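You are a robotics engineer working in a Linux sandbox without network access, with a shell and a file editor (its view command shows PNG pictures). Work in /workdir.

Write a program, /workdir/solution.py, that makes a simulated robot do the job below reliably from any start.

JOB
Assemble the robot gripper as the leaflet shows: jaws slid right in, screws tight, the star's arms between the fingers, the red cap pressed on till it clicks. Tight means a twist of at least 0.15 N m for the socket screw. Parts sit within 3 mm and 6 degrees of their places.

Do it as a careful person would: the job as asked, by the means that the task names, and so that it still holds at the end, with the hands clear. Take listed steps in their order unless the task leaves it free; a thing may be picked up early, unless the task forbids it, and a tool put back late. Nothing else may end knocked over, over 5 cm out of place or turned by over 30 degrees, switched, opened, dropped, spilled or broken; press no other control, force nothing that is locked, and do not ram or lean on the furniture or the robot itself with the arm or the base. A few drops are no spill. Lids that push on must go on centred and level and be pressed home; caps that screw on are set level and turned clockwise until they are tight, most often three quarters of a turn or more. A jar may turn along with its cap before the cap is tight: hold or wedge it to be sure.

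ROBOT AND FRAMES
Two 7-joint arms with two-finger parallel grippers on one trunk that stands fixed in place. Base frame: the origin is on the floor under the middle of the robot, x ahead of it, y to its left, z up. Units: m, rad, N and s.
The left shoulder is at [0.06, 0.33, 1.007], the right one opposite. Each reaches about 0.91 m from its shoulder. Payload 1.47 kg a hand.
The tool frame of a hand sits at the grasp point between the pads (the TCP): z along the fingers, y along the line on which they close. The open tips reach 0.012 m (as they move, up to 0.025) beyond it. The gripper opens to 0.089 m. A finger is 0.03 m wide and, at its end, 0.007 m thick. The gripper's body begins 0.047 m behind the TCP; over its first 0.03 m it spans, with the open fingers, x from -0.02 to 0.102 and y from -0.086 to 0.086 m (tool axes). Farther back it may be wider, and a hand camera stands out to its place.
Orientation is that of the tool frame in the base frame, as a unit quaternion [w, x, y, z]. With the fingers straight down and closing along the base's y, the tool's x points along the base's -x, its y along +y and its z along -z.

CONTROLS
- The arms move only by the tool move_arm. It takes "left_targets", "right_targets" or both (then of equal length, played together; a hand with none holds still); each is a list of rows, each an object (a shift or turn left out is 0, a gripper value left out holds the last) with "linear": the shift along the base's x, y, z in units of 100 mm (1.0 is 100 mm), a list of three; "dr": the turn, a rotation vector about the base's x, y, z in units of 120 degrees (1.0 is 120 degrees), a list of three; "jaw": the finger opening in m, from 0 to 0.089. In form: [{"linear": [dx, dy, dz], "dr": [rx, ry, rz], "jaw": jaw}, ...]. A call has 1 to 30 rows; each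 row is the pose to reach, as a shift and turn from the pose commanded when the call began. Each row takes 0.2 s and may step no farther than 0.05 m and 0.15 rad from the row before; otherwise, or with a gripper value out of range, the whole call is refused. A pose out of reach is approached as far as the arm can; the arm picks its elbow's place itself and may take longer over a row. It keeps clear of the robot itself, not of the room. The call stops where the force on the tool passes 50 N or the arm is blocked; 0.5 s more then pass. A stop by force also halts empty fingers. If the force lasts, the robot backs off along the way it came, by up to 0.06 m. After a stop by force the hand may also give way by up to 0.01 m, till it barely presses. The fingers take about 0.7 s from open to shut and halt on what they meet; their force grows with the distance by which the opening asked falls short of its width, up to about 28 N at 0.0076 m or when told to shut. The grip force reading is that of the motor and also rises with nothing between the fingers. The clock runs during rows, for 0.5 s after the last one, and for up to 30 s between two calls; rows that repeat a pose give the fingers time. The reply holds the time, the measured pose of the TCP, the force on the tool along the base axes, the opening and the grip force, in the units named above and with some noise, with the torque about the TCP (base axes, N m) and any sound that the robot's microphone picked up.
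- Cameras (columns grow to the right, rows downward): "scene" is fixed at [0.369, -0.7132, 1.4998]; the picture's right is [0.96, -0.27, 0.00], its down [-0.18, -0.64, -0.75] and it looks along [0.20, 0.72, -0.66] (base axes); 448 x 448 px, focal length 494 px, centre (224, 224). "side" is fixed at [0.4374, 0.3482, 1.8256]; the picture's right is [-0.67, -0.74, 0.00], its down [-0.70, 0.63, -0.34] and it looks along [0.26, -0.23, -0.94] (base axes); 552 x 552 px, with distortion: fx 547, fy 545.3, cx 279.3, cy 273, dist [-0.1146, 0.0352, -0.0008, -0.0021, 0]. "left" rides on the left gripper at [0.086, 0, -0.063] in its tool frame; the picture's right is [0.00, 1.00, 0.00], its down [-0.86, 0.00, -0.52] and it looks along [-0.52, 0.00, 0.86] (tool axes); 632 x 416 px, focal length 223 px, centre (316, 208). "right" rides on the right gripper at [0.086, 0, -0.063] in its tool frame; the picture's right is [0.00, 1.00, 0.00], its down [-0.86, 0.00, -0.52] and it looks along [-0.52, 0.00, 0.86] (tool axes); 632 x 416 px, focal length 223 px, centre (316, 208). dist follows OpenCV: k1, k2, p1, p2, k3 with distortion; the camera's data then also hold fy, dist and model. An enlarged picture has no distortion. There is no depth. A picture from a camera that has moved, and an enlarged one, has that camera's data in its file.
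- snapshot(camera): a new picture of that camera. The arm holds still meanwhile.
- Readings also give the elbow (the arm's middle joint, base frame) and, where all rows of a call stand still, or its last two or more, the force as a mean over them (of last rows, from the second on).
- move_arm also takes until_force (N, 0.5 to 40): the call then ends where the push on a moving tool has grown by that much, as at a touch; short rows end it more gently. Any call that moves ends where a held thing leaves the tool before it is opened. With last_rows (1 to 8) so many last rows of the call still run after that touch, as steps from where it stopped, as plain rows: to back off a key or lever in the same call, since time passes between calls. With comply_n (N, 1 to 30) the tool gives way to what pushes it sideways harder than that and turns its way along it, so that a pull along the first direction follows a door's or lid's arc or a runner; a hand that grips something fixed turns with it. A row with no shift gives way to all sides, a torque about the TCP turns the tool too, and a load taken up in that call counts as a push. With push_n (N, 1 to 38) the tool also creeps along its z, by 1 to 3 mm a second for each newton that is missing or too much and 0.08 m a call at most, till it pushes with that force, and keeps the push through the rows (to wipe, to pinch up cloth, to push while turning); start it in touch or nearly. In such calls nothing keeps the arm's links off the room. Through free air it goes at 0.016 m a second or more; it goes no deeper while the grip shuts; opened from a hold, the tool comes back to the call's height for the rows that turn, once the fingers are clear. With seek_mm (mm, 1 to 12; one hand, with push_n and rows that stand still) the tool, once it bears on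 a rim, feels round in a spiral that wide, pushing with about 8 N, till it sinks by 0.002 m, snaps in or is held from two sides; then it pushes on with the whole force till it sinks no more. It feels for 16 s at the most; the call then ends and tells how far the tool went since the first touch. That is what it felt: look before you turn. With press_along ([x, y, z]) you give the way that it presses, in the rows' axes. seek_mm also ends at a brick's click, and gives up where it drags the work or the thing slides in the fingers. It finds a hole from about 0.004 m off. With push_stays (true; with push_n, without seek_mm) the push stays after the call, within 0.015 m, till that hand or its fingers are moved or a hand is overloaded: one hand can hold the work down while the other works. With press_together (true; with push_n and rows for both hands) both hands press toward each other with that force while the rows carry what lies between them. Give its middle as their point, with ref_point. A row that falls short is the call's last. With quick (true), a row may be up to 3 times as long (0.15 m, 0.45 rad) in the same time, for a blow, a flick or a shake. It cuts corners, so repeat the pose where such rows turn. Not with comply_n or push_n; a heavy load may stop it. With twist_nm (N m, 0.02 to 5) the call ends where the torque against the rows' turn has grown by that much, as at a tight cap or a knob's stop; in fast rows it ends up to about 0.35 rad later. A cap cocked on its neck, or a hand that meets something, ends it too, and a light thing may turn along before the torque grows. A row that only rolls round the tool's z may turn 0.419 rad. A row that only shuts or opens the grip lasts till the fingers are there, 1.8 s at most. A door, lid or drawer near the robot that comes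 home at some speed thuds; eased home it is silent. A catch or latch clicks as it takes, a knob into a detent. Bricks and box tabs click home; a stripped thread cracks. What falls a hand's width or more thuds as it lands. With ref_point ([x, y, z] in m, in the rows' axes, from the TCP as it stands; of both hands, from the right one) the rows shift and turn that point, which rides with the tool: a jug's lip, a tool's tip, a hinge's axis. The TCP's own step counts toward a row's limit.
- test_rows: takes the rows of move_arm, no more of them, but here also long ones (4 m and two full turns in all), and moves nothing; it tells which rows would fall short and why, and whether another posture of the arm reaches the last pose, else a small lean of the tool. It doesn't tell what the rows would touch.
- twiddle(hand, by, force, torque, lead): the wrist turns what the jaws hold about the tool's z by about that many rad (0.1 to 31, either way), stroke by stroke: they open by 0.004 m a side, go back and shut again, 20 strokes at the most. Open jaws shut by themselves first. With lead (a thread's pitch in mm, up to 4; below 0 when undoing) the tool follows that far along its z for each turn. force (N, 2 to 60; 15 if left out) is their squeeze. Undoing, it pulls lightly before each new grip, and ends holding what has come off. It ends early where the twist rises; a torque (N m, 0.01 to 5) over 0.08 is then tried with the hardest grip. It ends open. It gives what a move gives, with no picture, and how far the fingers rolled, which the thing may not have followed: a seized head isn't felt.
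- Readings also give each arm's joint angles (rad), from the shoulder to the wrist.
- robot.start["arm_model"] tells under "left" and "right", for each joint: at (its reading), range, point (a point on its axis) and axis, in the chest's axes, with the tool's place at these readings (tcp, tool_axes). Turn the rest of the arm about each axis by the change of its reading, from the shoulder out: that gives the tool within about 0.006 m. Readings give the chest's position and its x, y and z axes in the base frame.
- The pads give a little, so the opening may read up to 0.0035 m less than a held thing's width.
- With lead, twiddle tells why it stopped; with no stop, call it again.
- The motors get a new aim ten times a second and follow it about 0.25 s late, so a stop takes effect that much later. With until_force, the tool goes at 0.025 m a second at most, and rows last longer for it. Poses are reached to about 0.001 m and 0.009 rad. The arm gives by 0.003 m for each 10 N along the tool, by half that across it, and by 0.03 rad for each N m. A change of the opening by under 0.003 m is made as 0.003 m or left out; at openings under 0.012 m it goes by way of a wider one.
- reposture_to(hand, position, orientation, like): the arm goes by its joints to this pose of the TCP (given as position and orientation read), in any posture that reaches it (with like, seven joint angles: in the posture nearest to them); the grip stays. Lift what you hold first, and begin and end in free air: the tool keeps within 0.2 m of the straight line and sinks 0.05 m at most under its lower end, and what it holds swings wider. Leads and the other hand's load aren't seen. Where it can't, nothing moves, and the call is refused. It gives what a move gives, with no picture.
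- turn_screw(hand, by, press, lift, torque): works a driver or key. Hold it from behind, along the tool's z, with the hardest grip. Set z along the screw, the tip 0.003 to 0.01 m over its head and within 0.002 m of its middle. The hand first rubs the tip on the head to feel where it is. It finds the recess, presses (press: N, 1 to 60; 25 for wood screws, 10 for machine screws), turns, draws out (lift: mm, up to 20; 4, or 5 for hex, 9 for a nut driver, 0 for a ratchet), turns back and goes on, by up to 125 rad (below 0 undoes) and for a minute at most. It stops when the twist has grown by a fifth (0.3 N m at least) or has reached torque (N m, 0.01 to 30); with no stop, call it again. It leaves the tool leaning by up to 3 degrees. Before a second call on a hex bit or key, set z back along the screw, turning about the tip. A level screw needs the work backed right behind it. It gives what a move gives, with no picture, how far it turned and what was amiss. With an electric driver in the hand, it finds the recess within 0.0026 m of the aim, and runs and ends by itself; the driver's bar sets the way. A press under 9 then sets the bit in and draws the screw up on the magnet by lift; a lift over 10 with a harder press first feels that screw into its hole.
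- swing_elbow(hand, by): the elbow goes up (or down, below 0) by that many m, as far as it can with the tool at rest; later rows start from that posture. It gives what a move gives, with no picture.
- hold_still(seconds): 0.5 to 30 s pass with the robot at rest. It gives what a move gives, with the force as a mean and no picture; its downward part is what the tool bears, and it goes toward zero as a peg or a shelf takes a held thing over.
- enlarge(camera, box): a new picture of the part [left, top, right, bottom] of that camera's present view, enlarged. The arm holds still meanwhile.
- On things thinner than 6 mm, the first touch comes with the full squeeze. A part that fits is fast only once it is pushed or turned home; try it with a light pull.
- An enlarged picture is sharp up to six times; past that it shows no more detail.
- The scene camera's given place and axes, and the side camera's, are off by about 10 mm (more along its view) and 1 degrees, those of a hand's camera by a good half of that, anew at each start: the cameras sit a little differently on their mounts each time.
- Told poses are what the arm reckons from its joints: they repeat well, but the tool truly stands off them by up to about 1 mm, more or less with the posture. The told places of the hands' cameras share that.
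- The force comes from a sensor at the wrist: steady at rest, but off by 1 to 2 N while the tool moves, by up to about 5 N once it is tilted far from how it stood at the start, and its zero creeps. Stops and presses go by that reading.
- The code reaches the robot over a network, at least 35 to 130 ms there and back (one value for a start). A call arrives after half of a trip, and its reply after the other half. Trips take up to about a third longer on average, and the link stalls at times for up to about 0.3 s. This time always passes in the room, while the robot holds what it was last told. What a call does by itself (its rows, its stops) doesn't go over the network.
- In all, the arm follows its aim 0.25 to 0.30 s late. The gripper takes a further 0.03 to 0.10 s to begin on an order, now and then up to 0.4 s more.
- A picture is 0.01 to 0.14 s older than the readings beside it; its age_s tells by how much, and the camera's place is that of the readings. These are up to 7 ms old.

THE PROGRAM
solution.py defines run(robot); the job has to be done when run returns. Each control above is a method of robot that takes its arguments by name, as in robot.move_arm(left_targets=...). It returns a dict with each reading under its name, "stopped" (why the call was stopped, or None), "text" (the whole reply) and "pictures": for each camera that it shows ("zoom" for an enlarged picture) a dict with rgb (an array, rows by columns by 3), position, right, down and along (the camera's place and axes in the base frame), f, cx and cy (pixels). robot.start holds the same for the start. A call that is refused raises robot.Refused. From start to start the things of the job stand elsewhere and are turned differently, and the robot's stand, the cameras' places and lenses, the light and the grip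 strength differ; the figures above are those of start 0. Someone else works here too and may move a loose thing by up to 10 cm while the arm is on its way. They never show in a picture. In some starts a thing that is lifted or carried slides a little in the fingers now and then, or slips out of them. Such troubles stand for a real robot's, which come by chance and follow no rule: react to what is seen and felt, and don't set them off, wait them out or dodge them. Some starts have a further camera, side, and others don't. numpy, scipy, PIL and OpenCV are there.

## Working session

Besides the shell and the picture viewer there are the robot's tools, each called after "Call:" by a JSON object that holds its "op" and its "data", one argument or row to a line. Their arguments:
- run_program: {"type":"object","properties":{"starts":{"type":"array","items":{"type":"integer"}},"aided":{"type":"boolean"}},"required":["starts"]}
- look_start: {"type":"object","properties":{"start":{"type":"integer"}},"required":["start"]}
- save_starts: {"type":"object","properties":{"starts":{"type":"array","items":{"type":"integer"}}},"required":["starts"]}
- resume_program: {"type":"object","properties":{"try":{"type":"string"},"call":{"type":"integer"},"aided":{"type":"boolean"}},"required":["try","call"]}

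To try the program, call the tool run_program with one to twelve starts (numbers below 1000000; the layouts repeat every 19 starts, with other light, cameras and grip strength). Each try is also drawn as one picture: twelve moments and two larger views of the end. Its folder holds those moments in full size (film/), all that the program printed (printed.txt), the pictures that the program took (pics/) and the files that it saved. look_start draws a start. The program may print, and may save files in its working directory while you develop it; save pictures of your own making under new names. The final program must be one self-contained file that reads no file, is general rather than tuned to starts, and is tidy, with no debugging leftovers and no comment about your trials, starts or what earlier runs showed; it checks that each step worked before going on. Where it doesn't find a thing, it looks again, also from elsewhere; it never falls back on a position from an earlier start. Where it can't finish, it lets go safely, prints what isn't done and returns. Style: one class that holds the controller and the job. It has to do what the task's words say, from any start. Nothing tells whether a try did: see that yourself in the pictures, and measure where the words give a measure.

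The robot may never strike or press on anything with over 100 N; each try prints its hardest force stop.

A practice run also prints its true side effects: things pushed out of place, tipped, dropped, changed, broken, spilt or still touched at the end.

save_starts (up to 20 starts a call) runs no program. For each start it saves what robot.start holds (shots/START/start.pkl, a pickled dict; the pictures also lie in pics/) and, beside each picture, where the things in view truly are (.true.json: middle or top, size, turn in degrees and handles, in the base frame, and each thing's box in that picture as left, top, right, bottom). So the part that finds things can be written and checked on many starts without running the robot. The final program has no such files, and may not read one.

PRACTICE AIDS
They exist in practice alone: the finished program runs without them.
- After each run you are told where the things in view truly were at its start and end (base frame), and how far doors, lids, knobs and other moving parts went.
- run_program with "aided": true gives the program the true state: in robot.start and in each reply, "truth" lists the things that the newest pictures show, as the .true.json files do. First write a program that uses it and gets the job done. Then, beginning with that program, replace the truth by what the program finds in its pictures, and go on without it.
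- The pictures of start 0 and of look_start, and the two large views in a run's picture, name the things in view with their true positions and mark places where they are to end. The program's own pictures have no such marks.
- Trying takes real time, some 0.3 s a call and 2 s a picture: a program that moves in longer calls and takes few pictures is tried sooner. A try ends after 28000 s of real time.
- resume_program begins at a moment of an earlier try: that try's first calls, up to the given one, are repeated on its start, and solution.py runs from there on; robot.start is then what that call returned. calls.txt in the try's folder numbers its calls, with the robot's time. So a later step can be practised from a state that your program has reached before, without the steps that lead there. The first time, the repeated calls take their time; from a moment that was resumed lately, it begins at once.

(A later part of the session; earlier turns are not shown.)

```bash
cd /workdir && cat src/c_fit.py src/d_find.py
```

```text
# ---------------------------------------------------------------- fitting models to pictures

def view_of(rgb, camera, focal_length, centre):
    """A picture with its camera and its colour gradients."""
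    smooth = cv2.GaussianBlur(np.sqrt(rgb.astype(np.float32) + 8), (0, 0), 0.8)
    return Record(rgb=rgb, told=camera, camera=camera, f=focal_length, centre=centre, size=np.array(rgb.shape[1::-1]),
                  dx=cv2.Scharr(smooth, -1, 1, 0, scale=1 / 32), dy=cv2.Scharr(smooth, -1, 0, 1, scale=1 / 32),
                  screens=[], edges=None, colours=None)


def make_view(picture):
    told = np.eye(4)
    left, _, right = np.linalg.svd(np.array([picture["right"], picture["down"], picture["along"]]).T)
    told[:3, :3], told[:3, 3] = left @ right, picture["position"]
    return view_of(np.ascontiguousarray(picture["rgb"]), told, picture["f"],
                   np.array([picture["cx"], picture["cy"]]) - 0.5)


def pixels(view, points):
    """Pixels of points given in the camera's frame."""
    return view.centre + view.f * points[..., :2] / np.maximum(points[..., 2:], 1e-3)


def in_picture(view, spots, border=3):
    return ((spots > border) & (spots < view.size - 1 - border)).all(-1)


def sample(image, spots):
    spots = spots.astype(np.float32)
    return cv2.remap(image, spots[..., 0], spots[..., 1], cv2.INTER_LINEAR, borderMode=cv2.BORDER_REPLICATE)


def screened(points, eye, screens, margin):
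    """Which points (base frame) are hidden by any of the (model, pose) screens."""
    hidden = np.zeros(len(points), bool)
    rays = points - eye
    for shape, place in screens:
        middle = carry(place, shape.middle) - eye
        share = np.clip(rays @ middle / (rays * rays).sum(1), 0, 1)
        near = np.flatnonzero((norm(rays * share[:, None] - middle) < shape.radius + 2 * MM) & ~hidden)
        if len(near):
            back = inv(place)
            hidden[near] = hidden_by(shape, carry(back, points[near]), carry(back, eye), margin)
    return hidden


def visible_edges(view, shape, place, screens=()):
    """The model's edge points and tangents that this view shows."""
    eye = carry(inv(place), view.camera[:3, 3])
    points, tangents = edges_from(shape, eye)
    shown = in_picture(view, pixels(view, carry(inv(view.camera) @ place, points)))
    points, tangents = points[shown], tangents[shown]
    shown = ~hidden_by(shape, points, eye, -0.25 * MM)
    points, tangents = points[shown], tangents[shown]
    fingers = [screen for screen in view.screens if screen[1] is not place]
    shown = ~screened(carry(place, points), view.camera[:3, 3], screens, -0.2 * MM)
    shown &= ~screened(carry(place, points), view.camera[:3, 3], fingers, 0.7 * MM)
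    return points[shown], tangents[shown]


def trace_edges(view, seen_as, points, tangents, reach):
    """Searches across each projected edge point for the picture's edges, up to `reach` metres away."""
    local = carry(seen_as, points)
    spots = pixels(view, local)
    along = pixels(view, carry(seen_as, points + tangents * MM)) - spots
    scale = view.f / local[:, 2]
    weight = np.minimum(norm(along) / (scale * MM), 1)
    along /= norm(along)[:, None] + 1e-9
    across = along[:, ::-1] * (-1, 1)
    half = int(np.clip(reach * np.median(scale), 4, 70))
    offsets = np.arange(-half, half + 1.0)
    lines = spots[:, None] + offsets[:, None] * across[:, None]
    stride = np.clip(0.3 * MM * np.median(scale), 0.5, 2.0)
    dx, dy = (np.mean([sample(image, lines + k * stride * along[:, None]) for k in (-1.5, -0.5, 0.5, 1.5)], 0)
              for image in (view.dx, view.dy))
    rise = norm(dx * across[:, None, :1] + dy * across[:, None, 1:])
    askew = norm(dx * along[:, None, :1] + dy * along[:, None, 1:])
    before, here, after = rise[:, :-2], rise[:, 1:-1], rise[:, 2:]
    where = offsets[1:-1] + np.clip(0.5 * (after - before) / (2 * here - before - after + 1e-9), -0.5, 0.5)
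    floor = 0.12 + 0.25 * ndimage.maximum_filter1d(rise, 9, axis=1)[:, 1:-1]
    clean = np.maximum(here - 1.2 * askew[:, 1:-1], 0) * ((here >= before) & (here > after))
    strength = clean ** 3 / (clean ** 3 + floor ** 3)
    best = np.argsort(-strength, axis=1)[:, :8]
    return Record(view=view, points=points, spots=spots, across=across, scale=scale, weight=weight,
                  where=np.take_along_axis(where, best, 1), strength=np.take_along_axis(strength, best, 1))


def edge_shift(trace, seen_as):
    return ((pixels(trace.view, carry(seen_as, trace.points)) - trace.spots) * trace.across).sum(1)


def edge_pull(trace, shift, blur):
    """How far (pixels) each edge point is from the picture's edges near it, and how sure that is."""
    width = np.maximum(blur * trace.scale, 0.9)[:, None]
    apart = trace.where - shift[:, None]
    pull = trace.strength * np.exp(-0.5 * (apart / width) ** 2)
    return (pull * apart).sum(1) / (pull.sum(1) + 1e-9), pull.max(1)


def fit(terms, spread, blurs):
    """Finds the numbers that lay models' edges on the pictures' edges.

    A term is (view, model, screens, places); places(numbers) gives the camera's and the model's pose.
    `spread` is how far each number is expected to be from zero, `blurs` the shrinking search widths
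    in mm. Gives the numbers and, for each term, (edge points that match, edge points in view).
    """
    spread = np.array(spread, float)
    numbers = np.zeros(len(spread))
    traces = []

    def seen_as(places, values):
        camera, place = places(values)
        return inv(camera) @ place

    for blur in np.array(blurs) * MM:
        traces = []
        for view, shape, screens, places in terms:
            view.camera, place = places(numbers)
            edges = visible_edges(view, shape, place, screens)
            traces.append(trace_edges(view, seen_as(places, numbers), *edges, 3.5 * blur)
                          if len(edges[0]) > 5 else None)
        for shrink in (1, 1, 0.85, 0.7, 0.6, 0.5):
            stiffness, drive = np.diag(spread ** -2), -numbers / spread ** 2
            for trace, (_, _, _, places) in zip(traces, terms):
                if trace is None:
                    continue
                shift = edge_shift(trace, seen_as(places, numbers))
                slope = np.array([edge_shift(trace, seen_as(places, numbers + step)) - shift
                                  for step in np.eye(len(spread)) * 1e-5]) / 1e-5
                error, sure = edge_pull(trace, shift, blur * shrink)
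                noise = 3 * np.maximum(blur * shrink * trace.scale, 0.9)
                weight = trace.weight * sure / (sure + 0.3) / noise ** 2
                stiffness += (slope * weight) @ slope.T
                drive += (slope * weight) @ error
            numbers = numbers + 1.3 * np.linalg.solve(stiffness, drive)
    matches = np.zeros((len(terms), 2))
    for k, (trace, (_, _, _, places)) in enumerate(zip(traces, terms)):
        if trace is not None:
            sure = edge_pull(trace, edge_shift(trace, seen_as(places, numbers)), 0.3 * MM)[1]
            matches[k] = trace.weight @ sure, trace.weight.sum()
    return numbers, matches


def fit_place(views, shape, place, spread, blurs, screens=(), axes=None):
    """Refines one thing's pose. `spread` is (mm, mm, mm, degrees, degrees, degrees) along and about
    the given axes (the base's, at the thing, if none). Gives the pose and the share of matching edges."""
    axes = pose(place[:3, 3]) if axes is None else axes
    rest = inv(axes) @ place
    spread = np.array(spread) * np.repeat((MM, DEG), 3)
    free = np.eye(6)[spread > 0]

    def moved(numbers):
        return axes @ pose(*(numbers @ free).reshape(2, 3)) @ rest

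    terms = [(view, shape, screens, lambda numbers, camera=view.camera: (camera, moved(numbers)))
             for view in views]
    numbers, matches = fit(terms, spread[spread > 0], blurs)
    return moved(numbers), matches[:, 0].sum() / (matches[:, 1].sum() + 5)


# ---------------------------------------------------------------- searching pictures for models

def edge_maps(view):
    """For eight directions, how clearly each pixel lies on an edge that runs that way."""
    if view.edges is None:
        xx, yy, xy = (view.dx ** 2).sum(2), (view.dy ** 2).sum(2), (view.dx * view.dy).sum(2)
        floor = 0.12 + 0.4 * cv2.dilate(np.sqrt(xx + yy), np.ones((5, 5)))
        view.edges = np.zeros((8, *xx.shape), np.float32)
        for k in range(8):
            c, s = float(np.cos(k * np.pi / 8)), float(np.sin(k * np.pi / 8))
            askew = abs(c * c * xx + s * s * yy + 2 * c * s * xy)
            clean = np.maximum(np.sqrt(abs(xx + yy - askew)) - 1.2 * np.sqrt(askew), 0) ** 2
            view.edges[k] = clean / (clean + floor ** 2)
    return view.edges


def sketch(shape, eye):
    """A few of the edge points and tangents that show from about this direction (model's frame)."""
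    direction = tuple(np.round(5 * (eye - shape.middle) / norm(eye - shape.middle)))
    if direction not in shape.sketches:
        eye = shape.middle + 0.07 * np.array(direction)
        points, tangents = edges_from(shape, eye)
        kept = np.flatnonzero(abs(tangents @ direction) < 0.85 * norm(direction))
        kept = kept[~hidden_by(shape, points[kept], eye, -0.25 * MM)]
        kept = kept[np.linspace(0, len(kept) - 1, min(len(kept), 90)).astype(int)]
        shape.sketches[direction] = points[kept], tangents[kept]
    return shape.sketches[direction]


def scan(views, shape, place, shifts):
    """How well the model's edges match the views at each shift of its pose."""
    matched, counted = np.zeros(len(shifts)), np.zeros(len(shifts))
    for view in views:
        seen_as = inv(view.camera) @ place
        points, tangents = sketch(shape, inv(seen_as)[:3, 3])
        local = carry(seen_as, points)
        along = pixels(view, carry(seen_as, points + tangents * MM)) - pixels(view, local)
        bins = np.round(heading(along.T) * 8 / np.pi).astype(int) % 8
        spots = pixels(view, local + (shifts @ view.camera[:3, :3])[:, None])
        shown = in_picture(view, spots)
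        spots = (spots * shown[..., None] + 0.5).astype(int)
        matched += (edge_maps(view)[bins, spots[..., 1], spots[..., 0]] * shown).mean(1)
        counted += shown.mean(1)
    return matched / np.maximum(counted + 0.2, 1.2)


def best_match(views, shape, places, shifts):
    """The best of all shifts of all poses, as (score, pose)."""
    scores = np.array([scan(views, shape, place, shifts) for place in places])
    which, shift = np.unravel_index(scores.argmax(), scores.shape)
    return scores.max(), pose(shifts[shift]) @ places[which]


def square(half, step):
    steps = np.arange(-half, half + step / 2, step)
    return grid(steps, steps, [0.0])


def shrunk(view, factor):
    """The view with fewer pixels, for searching in coarser steps."""
    size = np.round(view.size * min(factor, 1)).astype(int)
    return view_of(cv2.resize(view.rgb, tuple(size), interpolation=cv2.INTER_AREA), view.camera,
                   view.f * size[0] / view.size[0], (view.centre + 0.5) * size / view.size - 0.5)


def spun(place, count, pivot=None, period=2 * np.pi):
    return [nudged(place, turn=UP * period * k / count, pivot=pivot) for k in range(count)]


def spot_body(view, shape):
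    """Searches one view from above for the gripper's body at any height. Gives its pose and the match."""
    eye, ahead = view.camera[:3, 3], view.camera[:3, 2]
    coarse = shrunk(view, 0.4)
    guesses = [best_match([coarse], shape, [pose(eye - ahead * depth / ahead[2] - UP * shape.high[2])],
                          square(0.8 * depth, 1.7 * depth / coarse.f)) for depth in np.geomspace(0.22, 0.46, 12)]
    fits = []
    for _, place in sorted(guesses, key=lambda guess: -guess[0])[:3]:
        place = best_match([coarse], shape, spun(place, 72), square(6 * MM, 2 * MM))[1]
        fits += [fit_place([view], shape, each, (10, 10, 20, 0, 0, 5), (3, 1.5, 0.7)) for each in spun(place, 3)]
    return max(fits, key=lambda result: result[1])


def fit_mount(tip_views, body_views, fingertip, body, place):
    """Finds how a camera sits on its hand, from pictures of the fingertips and of the body from all round.
    Gives the mount's error, the body's pose as this hand sees it, and the worst match."""
    def tips(mount):
        return [(view, fingertip, (), lambda n, view=view, tip=tip: (view.told @ mount(n), view.tool @ tip))
                for view in tip_views for tip in fingertip_poses(view.opening)]

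    steps = np.arange(-14, 15, 2) * MM
    shifts = grid(steps, steps, steps)
    scores = sum(scan([shrunk(view, 90 / view.f)], fingertip, view.tool @ tip, shifts @ view.told[:3, :3].T)
                 for view in tip_views for tip in fingertip_poses(view.opening))
    first = pose(-shifts[scores.argmax()])
    for view in body_views:
        view.camera = view.told @ first
    place = best_match([shrunk(view, 100 / view.f) for view in body_views], body, [place], shifts * 1.3)[1]

    def mount(numbers):
        return first @ pose(numbers[:3], numbers[3:6])

    def moved(numbers):
        return nudged(place, numbers[6:9], UP * numbers[9])

    terms = tips(mount) + [(view, body, (), lambda n, view=view: (view.told @ mount(n), moved(n)))
                           for view in body_views]
    numbers, matches = fit(terms, np.repeat((10 * MM, 1.5 * DEG, 10 * MM, 2 * DEG), (3, 3, 3, 1)),
                           (2.5, 1.5, 0.8, 0.4, 0.2))
    return mount(numbers), moved(numbers), (matches[:, 0] / (matches[:, 1] + 5))


COLOURS = ("seen", "stuff", "bright", "black", "blue", "yellow", "red")
CELL = 3 * MM


def colour_maps(view):
    """For each of COLOURS, the pixels that have it. The green mat is the reference for light and cast."""
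    if view.colours is None:
        rgb = cv2.GaussianBlur(view.rgb.astype(np.float32), (0, 0), 0.6) + 6
        green = (rgb[..., 1] > 1.08 * rgb[..., 0]) & (rgb[..., 1] > 1.05 * rgb[..., 2])
        mat = np.median(rgb[green], axis=0) if green.mean() > 0.05 else rgb.mean() * np.array([0.95, 1.1, 0.92])
        logs = np.log(rgb / mat)
        red, blue, light = logs[..., 0] - logs[..., 1], logs[..., 2] - logs[..., 1], logs[..., 1]
        grey = np.hypot(red - 0.16, blue - 0.19) < 0.15
        stuff = (np.hypot(red, blue) > 0.11) | (light > 0.42) | (light < -1.0)
        view.colours = np.stack([np.ones_like(grey), stuff, grey & (light > -0.1),
                                 (grey & (light < 0.2)) | (light < -0.9), blue - red > 0.35,
                                 (red - blue > 0.2) | (light > 0.6), red > 0.55], -1)
        view.colours[silhouette(view, view.screens, 4)] = False
    return view.colours


def silhouette(view, things, margin):
    """The pixels that the (model, pose) things cover, with a margin in pixels."""
    mask = np.zeros(view.size[::-1], np.uint8)
    for shape, place in things:
        for piece in shape.solids:
            local = carry(inv(view.camera) @ place @ piece.at, piece.hull)
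            local[:, 2] = np.maximum(local[:, 2], 0.01)
            cv2.fillConvexPoly(mask, cv2.convexHull(np.round(pixels(view, local)).astype(np.int32)), 1)
    return cv2.dilate(mask, np.ones((2 * margin + 1,) * 2)) > 0


def count_cells(survey, maps, layer):
    """For each cell of a layer, how many views see it and how many of them see something there."""
    total = np.zeros((*survey.size[:2], 2), np.uint8)
    for view, each in zip(survey.views, maps):
        plane = inv(view.camera)[:3] @ pose(survey.corner + UP * layer * CELL)
        lens = np.array([[view.f, 0, view.centre[0]], [0, view.f, view.centre[1]], [0, 0, 1]])
        total += cv2.warpPerspective(each, lens @ (plane[:, [1, 0, 3]] * (CELL, CELL, 1)), total.shape[1::-1],
                                     flags=cv2.INTER_NEAREST | cv2.WARP_INVERSE_MAP)
    return cv2.split(total)


def biggest(mask):
    """The mask's biggest patch, without its thin outgrowths."""
    patches = ndimage.label(ndimage.binary_opening(mask, np.ones((5, 5))))[0]
    return patches == np.bincount(patches.ravel(), minlength=2)[1:].argmax() + 1


def leaflet_stand(survey, covered):
    """The leaflet, if it shows, as a wedge that leans back from the near edge of the biggest covered patch."""
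    patch = biggest(covered)
    y = np.flatnonzero(patch.any(0))
    if len(y) * CELL < 0.2:
        return []
    slope, offset = stats.siegelslopes(patch.argmax(0)[y], y)
    y = y[abs(patch.argmax(0)[y] - offset - slope * y) < 3][[0, -1]]
    half = np.ptp(y) * np.hypot(slope, 1) * CELL / MM / 2 + 8
    wedge = solid([(-2, 0), (260, 0), (260, 275), (150, 275)], (-half, half), at=SIDE_ON)
    foot = survey.corner + np.array([offset + slope * y.mean(), y.mean(), 0]) * CELL
    return [(model([wedge], spacing=30), pose(foot, -UP * np.arctan(slope)))]


def survey_of(views, corner, extent, known):
    """What the views tell of a box on the bench: where the mat is bare, and the cells that things may fill."""
    survey = Record(views=views, corner=corner, size=np.round(np.array(extent) / CELL).astype(int))
    maps = [colour_maps(view)[..., :2].astype(np.uint8) for view in views]
    seen, stuff = count_cells(survey, maps, 0)
    survey.bare = seen - stuff >= np.maximum(0.5 * seen, 1)
    rim = cv2.convexHull(np.argwhere(biggest(survey.bare)))[:, 0]
    on_bench = cv2.erode(cv2.fillConvexPoly(np.zeros_like(seen), rim[:, ::-1], 1), None) > 0
    floor = corner + grid(range(seen.shape[0]), range(seen.shape[1]), [0]) * CELL
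    free = clearance(known, floor).reshape(seen.shape) > 5 * MM
    survey.stands = leaflet_stand(survey, on_bench & free & (seen - stuff <= 0.2 * seen) & (seen > 0))
    mat = Record(solids=[Record(at=np.eye(4), hull=np.c_[rim, np.zeros(len(rim))] * CELL)])
    for view, each in zip(views, maps):
        each[~ndimage.binary_erosion(silhouette(view, [(mat, pose(corner))], 0), iterations=3, border_value=1)] = 0
        each[silhouette(view, [thing for thing in known + survey.stands if thing[0].radius > 0.15], 1)] = 0
    cells = []
    for layer in range(survey.size[2]):
        seen, stuff = count_cells(survey, maps, layer)
        filled = np.argwhere(on_bench & (stuff >= np.maximum(0.6 * seen, 2)))
        cells.append(np.c_[filled, np.full(len(filled), layer)])
    survey.cells = np.concatenate(cells)
    survey.spots, flags = [], []
    for view, each in zip(views, maps):
        spots = pixels(view, carry(inv(view.camera), corner + survey.cells * CELL))
        shown = in_picture(view, spots, 0)[:, None]
        survey.spots.append(tuple((spots[:, ::-1] * shown + 0.5).astype(np.int16).T))
        flags.append(view.colours[survey.spots[-1]] & shown & (each[survey.spots[-1]][:, :1] > 0))
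    survey.unexplained = np.array(flags)
    survey.votes = survey.unexplained.sum(0, dtype=np.uint8)
    survey.ledges = np.zeros(len(survey.cells), bool)
    for shape, place in known:
        explain(survey, shape, place)
    return survey


def explain(survey, shape, place):
    """Strikes from the survey what a known thing accounts for."""
    for view, spots, unexplained in zip(survey.views, survey.spots, survey.unexplained):
        covered = silhouette(view, [(shape, place)], 2)[spots]
        unexplained[covered, 1] = unexplained[covered, COLOURS.index(shape.colour or "stuff")] = False
    points = survey.corner + survey.cells * CELL
    gap = clearance([(shape, place)], points, 3 * MM)
    survey.unexplained[:, gap < 1 * MM] = False
    skin = np.flatnonzero(abs(gap) < 1.6 * MM)
    survey.ledges[skin] |= clearance([(shape, place)], points[skin] + UP * CELL) > gap[skin] + 1.5 * MM


def views_of(survey, point):
    """The nearest views that have a point in their picture."""
    views = []
    for view in sorted(survey.views, key=lambda view: norm(view.camera[:3, 3] - point)):
        spot = pixels(view, (point - view.camera[:3, 3]) @ view.camera[:3, :3])
        if len(views) < 5 and in_picture(view, spot) and view.colours[int(spot[1]), int(spot[0]), 0]:
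            views.append(view)
    return views


def guesses(survey, shape, rest, known):
    """Poses of a model in one way of resting where its colour and its edges show, the best first."""
    colour = COLOURS.index(shape.colour)
    filled = np.zeros(survey.size, bool)
    filled[tuple(survey.cells.T)] = ((survey.votes[:, colour] >= 0.45 * survey.votes[:, 0])
                                     & survey.unexplained[..., colour].any(0))
    floor = np.argwhere(ndimage.maximum_filter(filled.any(-1), 17)[..., None])
    holes = [carry(place @ hole.at, UP * hole.bounds[0, 2]) + square(CELL, CELL) - survey.corner
             for other, place in known for piece in other.solids for hole in piece.holes]
    stands = np.concatenate([floor, survey.cells[survey.ledges], *np.round(np.array(holes) / CELL).astype(int)])
    stands = stands[stands[:, 2] + carry(rest.place, rest.marks)[:, 2].max() / CELL < survey.size[2] - 1]
    stands = stands[clearance(known, survey.corner + stands * CELL) > -2 * MM]
    strides = np.array(filled.strides)
    found = []
    for place in spun(rest.place, rest.yaws, np.zeros(3), rest.period):
        marks = np.round(carry(place, rest.marks) / CELL).astype(int)
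        feet = stands[filled.take(stands @ strides + (marks @ strides)[:, None], mode="clip").mean(0) >= 0.5]
        tiles = feet // 20 @ (1, 100, 10000)
        for tile in np.unique(tiles):
            spots = survey.corner + feet[tiles == tile] * CELL
            start = pose(spots.mean(0)) @ place
            found.append(best_match(views_of(survey, carry(start, shape.middle)), shape, [start],
                                    spots - spots.mean(0)))
    return sorted(found, key=lambda guess: -guess[0])


def novelty(survey, points):
    """The share of views in which something shows at the points that no known thing accounts for."""
    share = np.zeros(survey.size, np.float32)
    share[tuple(survey.cells.T)] = survey.unexplained[..., 1].sum(0) / np.maximum(survey.votes[:, 0], 1)
    return ndimage.map_coordinates(share, (points - survey.corner).T / CELL, order=0).mean()


def find_things(survey, shape, count, known):
    """Up to so many (match, pose) of a model, apart from the known (model, pose) things."""
    def apart(first, second):
        return norm(carry(first - second, shape.middle)) > 0.6 * shape.radius

    fits, chosen = [], []
    for number, rest in enumerate(shape.rests):
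        tried = []
        for score, place in guesses(survey, shape, rest, known):
            near = [other for other in tried if not apart(other, place)]
            if score < 0.15 or len(tried) > 3 + 3 * count:
                break
            if len(near) < 2 and all(norm(turn_between(other, place)) > 0.7 for other in near):
                tried.append(place)
                place, score = fit_place(views_of(survey, carry(place, shape.middle)), shape, place,
                                         (3, 3, 1, 0, 0, 8), (2, 1), known)
                fits.append((score + 0.25 * novelty(survey, carry(place, rest.marks)) - 0.05 * (number > 0), place))
        chosen = []
        for score, place in sorted(fits, key=lambda each: -each[0]):
            others = known + [(shape, other) for _, other in chosen]
            if score > 0.36 and all(apart(other, place) for _, other in chosen) and (
                    clearance(others, carry(place, shape.skin)) < -1 * MM).mean() < 0.1:
                chosen.append((score, place))
        survey.debug = [(round(float(s), 2), np.round(carry(p, shape.middle), 3).tolist()) for s, p in chosen[count:count + 1]] #DEV
        if len(chosen) >= count and chosen[count - 1][0] > 0.5:
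            break
    return chosen[:count]


def strangers(survey):
    """Blocks around whatever else stands on the bench."""
    filled = np.zeros(survey.size, bool)
    solid_cells = (survey.unexplained[..., 1].sum(0) >= 2) & (survey.votes[:, 1] >= 0.85 * survey.votes[:, 0])
    filled[tuple(survey.cells[solid_cells].T)] = True
    patches, count = ndimage.label(ndimage.binary_opening(filled[..., 1:4].all(-1), np.ones((3, 3))))
    blocks = []
    for patch in (patches == label + 1 for label in range(count)):
        height = (np.quantile(filled[patch].sum(1), 0.7) + 2) * CELL
        rim = cv2.convexHull(np.argwhere(ndimage.binary_dilation(patch)))[:, 0] * CELL
        blocks.append((model([solid(rim / MM, (0, height / MM))], spacing=8), pose(survey.corner)))
    return blocks
```

```bash
cd /workdir && cat src/e_motion.py src/f_survey.py
```

```text
# ---------------------------------------------------------------- the job

STOCK = {"rack": 1, "holder": 1, "key": 1, "star": 1, "piston": 1, "finger": 3, "jaw": 3, "sleeve": 1, "cover": 1,
         "cap": 1, "screw": 3, "dowel": 3}
# In the leaflet's order: what each part sits on, its poses there, and how far (mm) it goes in.
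SEATS = {
    "sleeve": ("body", [mm(z=42)], 43),
    "piston": ("body", [mm(z=42)], 43),
    "jaw": ("body", [mm(rz=a) @ mm(38.6, 0, 66) for a in THIRDS], 48),
    "cover": ("body", [mm(z=86)], 67),
    "dowel": ("jaw", [mm(14.5, 0, 19)], 12),
    "finger": ("jaw", [mm(5.5, 0, 30.9)], 10),
    "screw": ("finger", [mm(-10.5, 0, 0)], 13),
    "star": ("body", [mm(z=130, rz=60)], 23),
    "cap": ("body", [mm(z=143)], 10),
}
OVERHEAD = 1.06
OVERHEAD_LEAN = (0, -15 * DEG, 0)


class GripperAssembly:
    """The controller of both arms and the job."""

    def __init__(self, robot):
        self.robot = robot
        self.models = build_models()
        self.grasps = {}
        self.arms = {hand: self.describe_arm(hand) for hand in HANDS}
        self.things = []
        self.clutter = []
        self.body = self.bench = self.survey = self.reply = self.working = None
        self.read(robot.start)

    # ------------------------------------------------------------ arms

    def describe_arm(self, hand):
        start = self.robot.start
        chain = start["arm_model"][hand]
        points, axes = np.array(chain["point"]), np.array(chain["axis"])
        forearm = points[4] - points[3]
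        side = 1 if hand == "left" else -1
        return Record(
            name=hand, side=side, shoulder=points[0] + start["chest position"],
            upper=norm(points[3] - points[0]), fore=norm(forearm),
            crook=np.arccos(abs(forearm @ axes[4]) / norm(forearm)),
            wrist_offset=norm(np.cross(chain["tcp"] - points[5], axes[6])),
            length=abs((chain["tcp"] - points[5]) @ axes[6]),
            park=tool_pose((0.42, 0.48 * side, OVERHEAD), np.pi, OVERHEAD_LEAN),
            lens=make_view(start["pictures"][hand]), mount_error=np.eye(4), base_error=np.zeros(3),
            bias=np.zeros(3), held=None, grip=None)

    def read(self, reply):
        self.reply = reply
        for hand, arm in self.arms.items():
            w, x, y, z = reply[f"{hand}_orientation"]
            arm.told = np.array(reply[f"{hand}_position"])
            arm.tool = pose(arm.told + arm.bias, Rotation.from_quat([x, y, z, w]).as_rotvec())
            arm.force = np.array(reply[f"{hand}_ft_force"])
            arm.torque = np.array(reply[f"{hand}_torque"])
            arm.opening = reply[f"{hand}_gripper_width"]
            arm.joints = np.array(reply[f"{hand}_joint angles"])
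        return reply

    @staticmethod
    def posture(arm, tools):
        """The elbow-up posture for tool poses: its spare reach, wrist bend, wrist roll and first joints."""
        along = tools[..., :3, 2]
        flange = tools[..., :3, 3] - arm.length * along - arm.shoulder
        forearm = flange / norm(flange)[..., None]
        for _ in range(4):
            outward = forearm - (forearm * along).sum(-1, keepdims=True) * along
            outward /= norm(outward)[..., None] + 1e-9
            wrist = flange - arm.wrist_offset * outward
            span = np.clip(norm(wrist), 0.1, arm.upper + arm.fore - 1e-6)
            rise = np.arcsin(wrist[..., 2] / norm(wrist))
            lift = rise + np.arccos((arm.upper ** 2 + span ** 2 - arm.fore ** 2) / (2 * arm.upper * span))
            dip = rise - np.arccos((arm.fore ** 2 + span ** 2 - arm.upper ** 2) / (2 * arm.fore * span)) - arm.crook
            bearing = np.arctan2(wrist[..., 1], wrist[..., 0])
            forearm = np.stack([np.cos(dip) * np.cos(bearing), np.cos(dip) * np.sin(bearing), np.sin(dip)], -1)
        return Record(spare=arm.upper + arm.fore - norm(wrist), bearing=bearing, lift=lift, dip=dip,
                      ahead=wrist[..., 0], bend=np.arccos(np.clip((forearm * along).sum(-1), -1, 1)),
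                      roll=np.arctan2((outward * tools[..., :3, 1]).sum(-1), (outward * tools[..., :3, 0]).sum(-1)))

    def strain(self, arm, tools):
        """How awkward tool poses are for an arm; infinite where it can't take them."""
        aim = self.posture(arm, tools)
        cost = (0.5 * np.exp((0.007 - aim.spare) / 0.008) + 0.03 * aim.roll ** 2 + np.exp((0.45 - aim.bend) / 0.12)
                + 0.2 * aim.bearing ** 2)
        return np.where((aim.spare > 0.007) & (abs(aim.roll) < 2.75) & (aim.bend > 0.45) & (aim.bend < 1.9)
                        & (aim.ahead > 0.12), cost, np.inf)

    def within_reach(self, arm, tool):
        """The pose, leaned outward as far as it takes to reach it."""
        outward = (tool[:3, 3] - arm.shoulder) * (1, 1, 0)
        axis = np.cross(outward / norm(outward), UP)
        for _ in range(25):
            if self.posture(arm, tool).spare > 0.006:
                break
            tool = nudged(tool, turn=axis * 2 * DEG)
        return tool

    def path(self, arm, goals, step):
        """Poses through the goals, a row apart, turning the way that keeps the wrist inside its range."""
        start = arm.tool
        now = self.posture(arm, start)
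        roll = arm.side * arm.joints[6]
        wound = now.bearing + roll + wrap(now.roll - roll)
        poses = []
        for goal in goals:
            then = self.posture(arm, goal)
            (lean, yaw), (last_lean, last_yaw) = lean_and_yaw(start), lean_and_yaw(goal)
            expected = then.bearing + then.roll - wound
            turn = expected + wrap(last_yaw - yaw - expected)
            if abs(wrap(turn)) < 0.15:
                turn = wrap(turn)
            shift = goal[:3, 3] - start[:3, 3]
            count = int(max(norm(shift) / step, np.hypot(turn, norm(last_lean - lean)) / 0.135)) + 1
            poses += [tool_pose(start[:3, 3] + share * shift, yaw + share * turn, lean + share * (last_lean - lean))
                      for share in np.arange(1, count + 1) / count]
            start, wound = goal, wound + turn
        return poses

    def play(self, arm, poses, jaw=None, **options):
        """Sends poses as rows, in as many calls as it takes. Gives why it stopped, or None."""
        origin = arm.tool
        while poses:
            rows = []
            while poses and len(rows) < 30 and (not rows or norm(turn_between(origin, poses[0])) < 2.9):
                last, poses = poses[0], poses[1:]
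                rows.append({"linear": ((last[:3, 3] - origin[:3, 3]) / 0.1).tolist(),
                             "dr": (turn_between(origin, last) / (120 * DEG)).tolist()})
            if jaw is not None:
                rows[0]["jaw"] = float(np.clip(jaw, 0, 0.089))
            self.read(self.robot.move_arm(**{f"{arm.name}_targets": rows}, **options))
            if self.reply["stopped"]:
                break
            origin = last
        return self.reply["stopped"]

    def move(self, arm, *goals, step=0.045, rest=0, **options):
        poses = self.path(arm, goals, step)
        return self.play(arm, poses + poses[-1:] * rest, **options)

    def go(self, arm, *goals, **options):
        """A move that nothing should stop."""
        stopped = self.move(arm, *goals, **options)
        if stopped:
            raise RuntimeError(f"the {arm.name} arm was stopped: {stopped}")

    def set_opening(self, arm, opening):
        self.play(arm, [arm.tool], jaw=opening)

    def reposture(self, arm, tool):
        """Takes the arm to a pose by its joints, with the elbow up and the shoulder facing its way."""
        aim = self.posture(arm, tool)
        like = [-arm.side * aim.bearing, 1.39 - aim.lift, 0, aim.lift - aim.dip + 0.18, 0, aim.bend,
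                arm.side * aim.roll]
        x, y, z, w = Rotation.from_matrix(tool[:3, :3]).as_quat()
        self.read(self.robot.reposture_to(hand=arm.name, position=(tool[:3, 3] - arm.bias).tolist(),
                                          orientation=[w, x, y, z], like=[float(angle) for angle in like]))

    def skyline(self):
        """The height over which a hand and its load pass above everything but the leaflet."""
        held = [arm.held for arm in self.arms.values()]
        return 0.012 + max(carry(thing.place, thing.shape.hull)[:, 2].max() for thing in self.things
                           if not any(thing is other for other in held))

    def aloft(self, arm, tool):
        """The pose, raised till the hand and its load are over the skyline."""
        points = hand_corners(20)
        if arm.held:
            points = np.r_[points, carry(arm.grip, arm.held.shape.hull)]
        for _ in range(2):
            tool = self.within_reach(arm, raised(tool, max(self.skyline() - carry(tool, points)[:, 2].min(), 0)))
        return tool

    def travel(self, arm, goal, rest=1):
        """Up, across and down to a pose, with the other arm out of the way."""
        if self.working not in (None, arm.name):
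            other = self.arms[self.working]
            self.travel(other, other.park, rest=0)
        self.working = arm.name
        up, over = self.aloft(arm, arm.tool), self.aloft(arm, goal)
        self.go(arm, up, up, over, over, goal, rest=rest)

    # ------------------------------------------------------------ pictures

    def calibrated(self, arm, view):
        """Sets a hand camera's view by the calibration, with the hand's own fingers as screens."""
        view.tool = pose(arm.base_error) @ view.told @ inv(CAMERA_MOUNT)
        view.camera = view.tool @ CAMERA_MOUNT @ arm.mount_error
        view.screens = [(self.models["fingertip"], view.tool @ place) for place in fingertip_poses(view.opening)]
        return view

    def look(self, arm, points):
        """A picture from the hand's camera, enlarged to the given points."""
        size = arm.lens.size
        spots = np.clip(pixels(arm.lens, carry(inv(arm.tool @ CAMERA_MOUNT @ arm.mount_error), points)), 0, size)
        half = size / 2 * np.clip(((np.ptp(spots, axis=0) + 16) / size).max(), 1 / 6, 0.95)
        middle = np.clip((spots.min(0) + spots.max(0)) / 2, half, size - half)
        frame = np.round(np.r_[middle - half, middle + half]).astype(int).tolist()
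        view = make_view(self.robot.enlarge(camera=arm.name, box=frame)["pictures"]["zoom"])
        view.opening = arm.opening
        arm.tool = self.calibrated(arm, view).tool
        arm.bias = view.tool[:3, 3] - arm.told
        return view

    def look_down(self, arm, x, y):
        """A wide view of the bench from high above a spot."""
        tool = self.within_reach(arm, tool_pose((np.clip(x - 0.04, 0.36, 0.76), y, OVERHEAD), np.pi, OVERHEAD_LEAN))
        if self.things:
            self.travel(arm, tool)
        else:
            self.go(arm, tool, rest=1)
        return self.look(arm, carry(arm.tool @ CAMERA_MOUNT, np.array([[-0.9, -0.9, 1], [0.9, 0.25, 1]])))

    def shift_frame(self, arm, shift, views=()):
        """Corrects where the hand is taken to be: the arm's own reckoning errs a little with its posture."""
        arm.base_error, arm.bias, arm.tool = arm.base_error + shift, arm.bias + shift, pose(shift) @ arm.tool
        for view in views:
            self.calibrated(arm, view)

    # ------------------------------------------------------------ finding things

    def scene(self, *but):
        """All known things but the given ones, as (model, pose)."""
        return self.clutter + [(thing.shape, thing.place) for thing in self.things
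                               if not any(thing is other for other in but)]

    def each(self, kind, fitted=None):
        return [thing for thing in self.things if thing.kind == kind and fitted in (None, thing.fitted)]

    def add(self, kind, place):
        self.things.append(Record(kind=kind, shape=self.models[kind], place=place, fitted=kind == "body"))
        return self.things[-1]

    def find_body(self):
        arm = self.arms["left"]
        self.working = arm.name
        for x, y in ((0.58, 0.1), (0.45, 0.0), (0.72, 0.0), (0.55, -0.15), (0.55, 0.3)):
            place, match = spot_body(self.look_down(arm, x, y), self.models["body"])
            self.note("body", place[:3, 3], match) #DEV
            if match > 0.45:
                self.body = self.add("body", place)
                return
        raise RuntimeError("the gripper's body is not to be seen")

    def calibrate(self):
        """Each camera looks at its own fingertips and, from all round, at the body."""
        around = carry(self.body.place, np.array([(x, y, z) for x, y in arc(0.07, 0, 360) for z in (0.04, 0.085)]))
        seen = []
        for arm in self.arms.values():
            for start in (4.3, 4.0, 4.6):
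                views = []
                for yaw in start - 1.4 * np.arange(4):
                    tool = tool_pose(self.body.place[:3, 3] + UP * 0.19, yaw * arm.side)
                    self.travel(arm, self.within_reach(arm, tool))
                    views.append(self.look(arm, around))
                    if len(views) == 2:
                        tips = [self.look(arm, carry(arm.tool, grid([-15, 15], [-28, 28], [-22, 26]) * MM))]
                        tips[0].screens = []
                arm.mount_error, place, match = fit_mount(tips, views, self.models["fingertip"], self.body.shape,
                                                          self.body.place)
                self.note("mount", arm.name, arm.mount_error[:3, 3] / MM, place[:3, 3], match) #DEV
                if match.min() > 0.45:
                    break
                arm.mount_error = np.eye(4)
            else:
                raise RuntimeError(f"the {arm.name} camera could not be calibrated")
            seen.append(place)
        self.body.place = nudged(seen[0], (seen[1] - seen[0])[:3, 3] / 2, turn_between(*seen) / 2)
        self.bench = self.body.place[2, 3]
        for arm, place in zip(self.arms.values(), seen):
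            self.shift_frame(arm, (self.body.place - place)[:3, 3])

    def take_stock(self, offset=0.0):
        """Looks over the whole bench and finds anew everything that isn't fitted yet."""
        middle, views = self.body.place[:3, 3], []
        for arm in sorted(self.arms.values(), key=lambda arm: arm.name != self.working):
            spots = [(-0.02, 0.05), (0.17, 0.13), (0.0, 0.27), (-0.17, 0.14), (-0.15, 0.42), (0.15, 0.42)]
            for x, y in spots if arm.name == self.working else spots[::-1]:
                views.append(self.look_down(arm, middle[0] + x + offset, middle[1] + arm.side * (y + offset)))
        self.things = [thing for thing in self.things if thing.fitted or thing.kind in ("rack", "holder")]
        self.clutter = []
        self.survey = survey_of(views, middle - (0.36, 0.75, 0), (0.78, 1.5, 0.17), self.scene())
        self.clutter = self.survey.stands
        for kind, count in STOCK.items():
            missing = count - len(self.each(kind))
            for match, place in find_things(self.survey, self.models[kind], missing, self.scene()) if missing else ():
                self.note("found", kind, match, place[:3, 3], place[2, 2]) #DEV
                explain(self.survey, self.add(kind, place).shape, place)
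        self.clutter = self.clutter + strangers(self.survey)

    def free_spots(self, thing):
        """Bare places on the bench with room around them: one for both arms and one for each."""
        bare = ndimage.binary_erosion(self.survey.bare, iterations=12)
        points = self.survey.corner + np.argwhere(bare[::3, ::3, None]) * 3 * CELL
        room = clearance(self.scene(thing), points + UP * 0.02, 0.12)
        far = np.array([norm((points - arm.shoulder - (0.47, 0, 0))[:, :2]) for arm in self.arms.values()])
        both = norm(points[:, :2] - (0.5, 0))
        return [points[np.argmax(np.log(np.maximum(room - 0.03, 1e-6)) - 25 * away ** 2)] for away in (both, *far)]

    # ------------------------------------------------------------ planning grasps

    def room(self, obstacles, points):
        return np.minimum(clearance(obstacles, points, 10 * MM), points[:, 2] - self.bench)

    @staticmethod
    def crowding(there, higher):
        """The cost of having so little room at the grasp and just above it."""
        cost = np.exp(-np.maximum(there, 0) / (1.2 * MM)) + 1.5 * np.exp(-np.maximum(higher, 0) / (2.5 * MM))
        return np.where(np.minimum(there, higher) > 0.6 * MM, cost, np.inf)

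    def rough_costs(self, grasps, places, obstacles, gap):
        """By arm, grasp and place: the strain of holding a thing so. By grasp and place: its least crowding."""
        tools = np.array(places) @ np.array([grasp.tool for grasp in grasps])[:, None]
        lean = np.arccos(np.clip(-tools[..., 2, 2], -1, 1))
        fair = lean < 53 * DEG
        lifted = tools[fair]
        lifted[:, 2, 3] = self.skyline() + 0.05
        strain = np.full((2, *lean.shape), np.inf)
        for costs, arm in zip(strain, self.arms.values()):
            costs[fair] = np.maximum(self.strain(arm, tools[fair]), self.strain(arm, lifted)) + lean[fair] ** 2
        crowding = np.full(lean.shape, np.inf)
        openings = np.array([round((grasp.width + 2 * gap) / MM) for grasp in grasps])
        for opening in np.unique(openings):
            chosen = np.isfinite(strain.min(0)) & (openings == opening)[:, None]
            corners = hand_corners(int(opening))
            points = (corners @ tools[chosen][:, :3, :3].swapaxes(1, 2) + tools[chosen][:, None, :3, 3]).reshape(-1, 3)
            crowding[chosen] = self.crowding(*(self.room(obstacles, points + UP * height).reshape(-1, len(corners)).min(1)
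                                               for height in (0, 6 * MM)))
        return strain, crowding

    def exact_crowding(self, grasp, place, obstacles, gap):
        """The crowding of the whole hand, on its way in along the fingers and on its way up."""
        points, margins = hand_points(round((grasp.width + 2 * gap) / MM))
        tool = place @ grasp.tool
        before = tool @ pose(-UP * (grasp.depth + 0.01))
        way = [raised(tool, height * MM) for height in (0, 6, 25, 55, 90)] + [before, raised(before, 0.04)]
        room = self.room(obstacles, np.concatenate([carry(each, points) for each in way]))
        room = (room.reshape(len(way), -1) - margins).min(1)
        return self.crowding(room[0], room[1:].min())

    def plan(self, thing, seats, arm=None):
        """Chooses the arm, the grasp and where to take a thing: to one of its seats or, if no grasp serves
        both ends, to a place on the bench from which one does."""
        shape, obstacles = thing.shape, self.scene(thing)
        if thing.kind not in self.grasps:
            self.grasps[thing.kind] = grasps_of(shape, GRIP_FACES[thing.kind])
        grasps, arms = self.grasps[thing.kind], list(self.arms.values())
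        holds = np.array([grasp.cost for grasp in grasps])
        starts = alike(shape, thing.place)
        ends = [(seat, place) for seat in seats for place in alike(shape, seat.let_go)]
        end_strain, end_crowding = self.rough_costs(grasps, [place for _, place in ends], obstacles, 2.5 * MM)
        best = Record(cost=np.inf)
        for gap, by_stages in ((5 * MM, False), (2.5 * MM, False), (4 * MM, True), (2 * MM, False)):
            if by_stages:
                stops = [pose(spot) @ place for spot in self.free_spots(thing) for rest in shape.rests
                         for place in spun(rest.place, 12, np.zeros(3)) if rest.steady]
                strain, crowding = self.rough_costs(grasps, stops, obstacles, 5 * MM)
                direct = onward = (end_strain + end_crowding).min(2)
                for _ in range(3):
                    later = (strain + crowding + (holds + onward)[..., None]).min((0, 1)) + 1
                    onward = np.minimum(direct, (strain + crowding + later).min(2))
                ends = ends + [(None, place) for place in stops]
                end_strain, end_crowding = np.dstack([end_strain, strain + later]), np.hstack([end_crowding, crowding])
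            strain, crowding = self.rough_costs(grasps, starts, obstacles, gap)
            extra = holds + 1.5 * MM / gap + np.array([[0.5 * (arm is not None and each is not arm)] for each in arms])
            exact = set()
            while len(exact) < 1200:
                costs = extra + (strain + crowding).min(2) + (end_strain + end_crowding).min(2)
                a, g = np.unravel_index(costs.argmin(), costs.shape)
                s, e = (strain[a, g] + crowding[g]).argmin(), (end_strain[a, g] + end_crowding[g]).argmin()
                if costs[a, g] >= best.cost - 0.15:
                    break
                crowding[g, s] = self.exact_crowding(grasps[g], starts[s], obstacles, gap)
                if np.isfinite(crowding[g, s]):
                    end_crowding[g, e] = self.exact_crowding(grasps[g], ends[e][1], obstacles, 2.5 * MM)
                exact.add((a, g, s, e))
                cost = extra[a, g] + strain[a, g, s] + crowding[g, s] + end_strain[a, g, e] + end_crowding[g, e]
                if cost < best.cost:
                    best = Record(cost=cost, arm=arms[a], grasp=grasps[g], gap=gap, start=starts[s],
                                  seat=ends[e][0], end=ends[e][1])
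            self.note("  plan pass", gap, len(grasps), len(exact), best.cost) #DEV
            if best.cost < 6:
                break
        if np.isinf(best.cost):
            raise RuntimeError(f"there is no way to take hold of the {thing.kind}")
        return best
```

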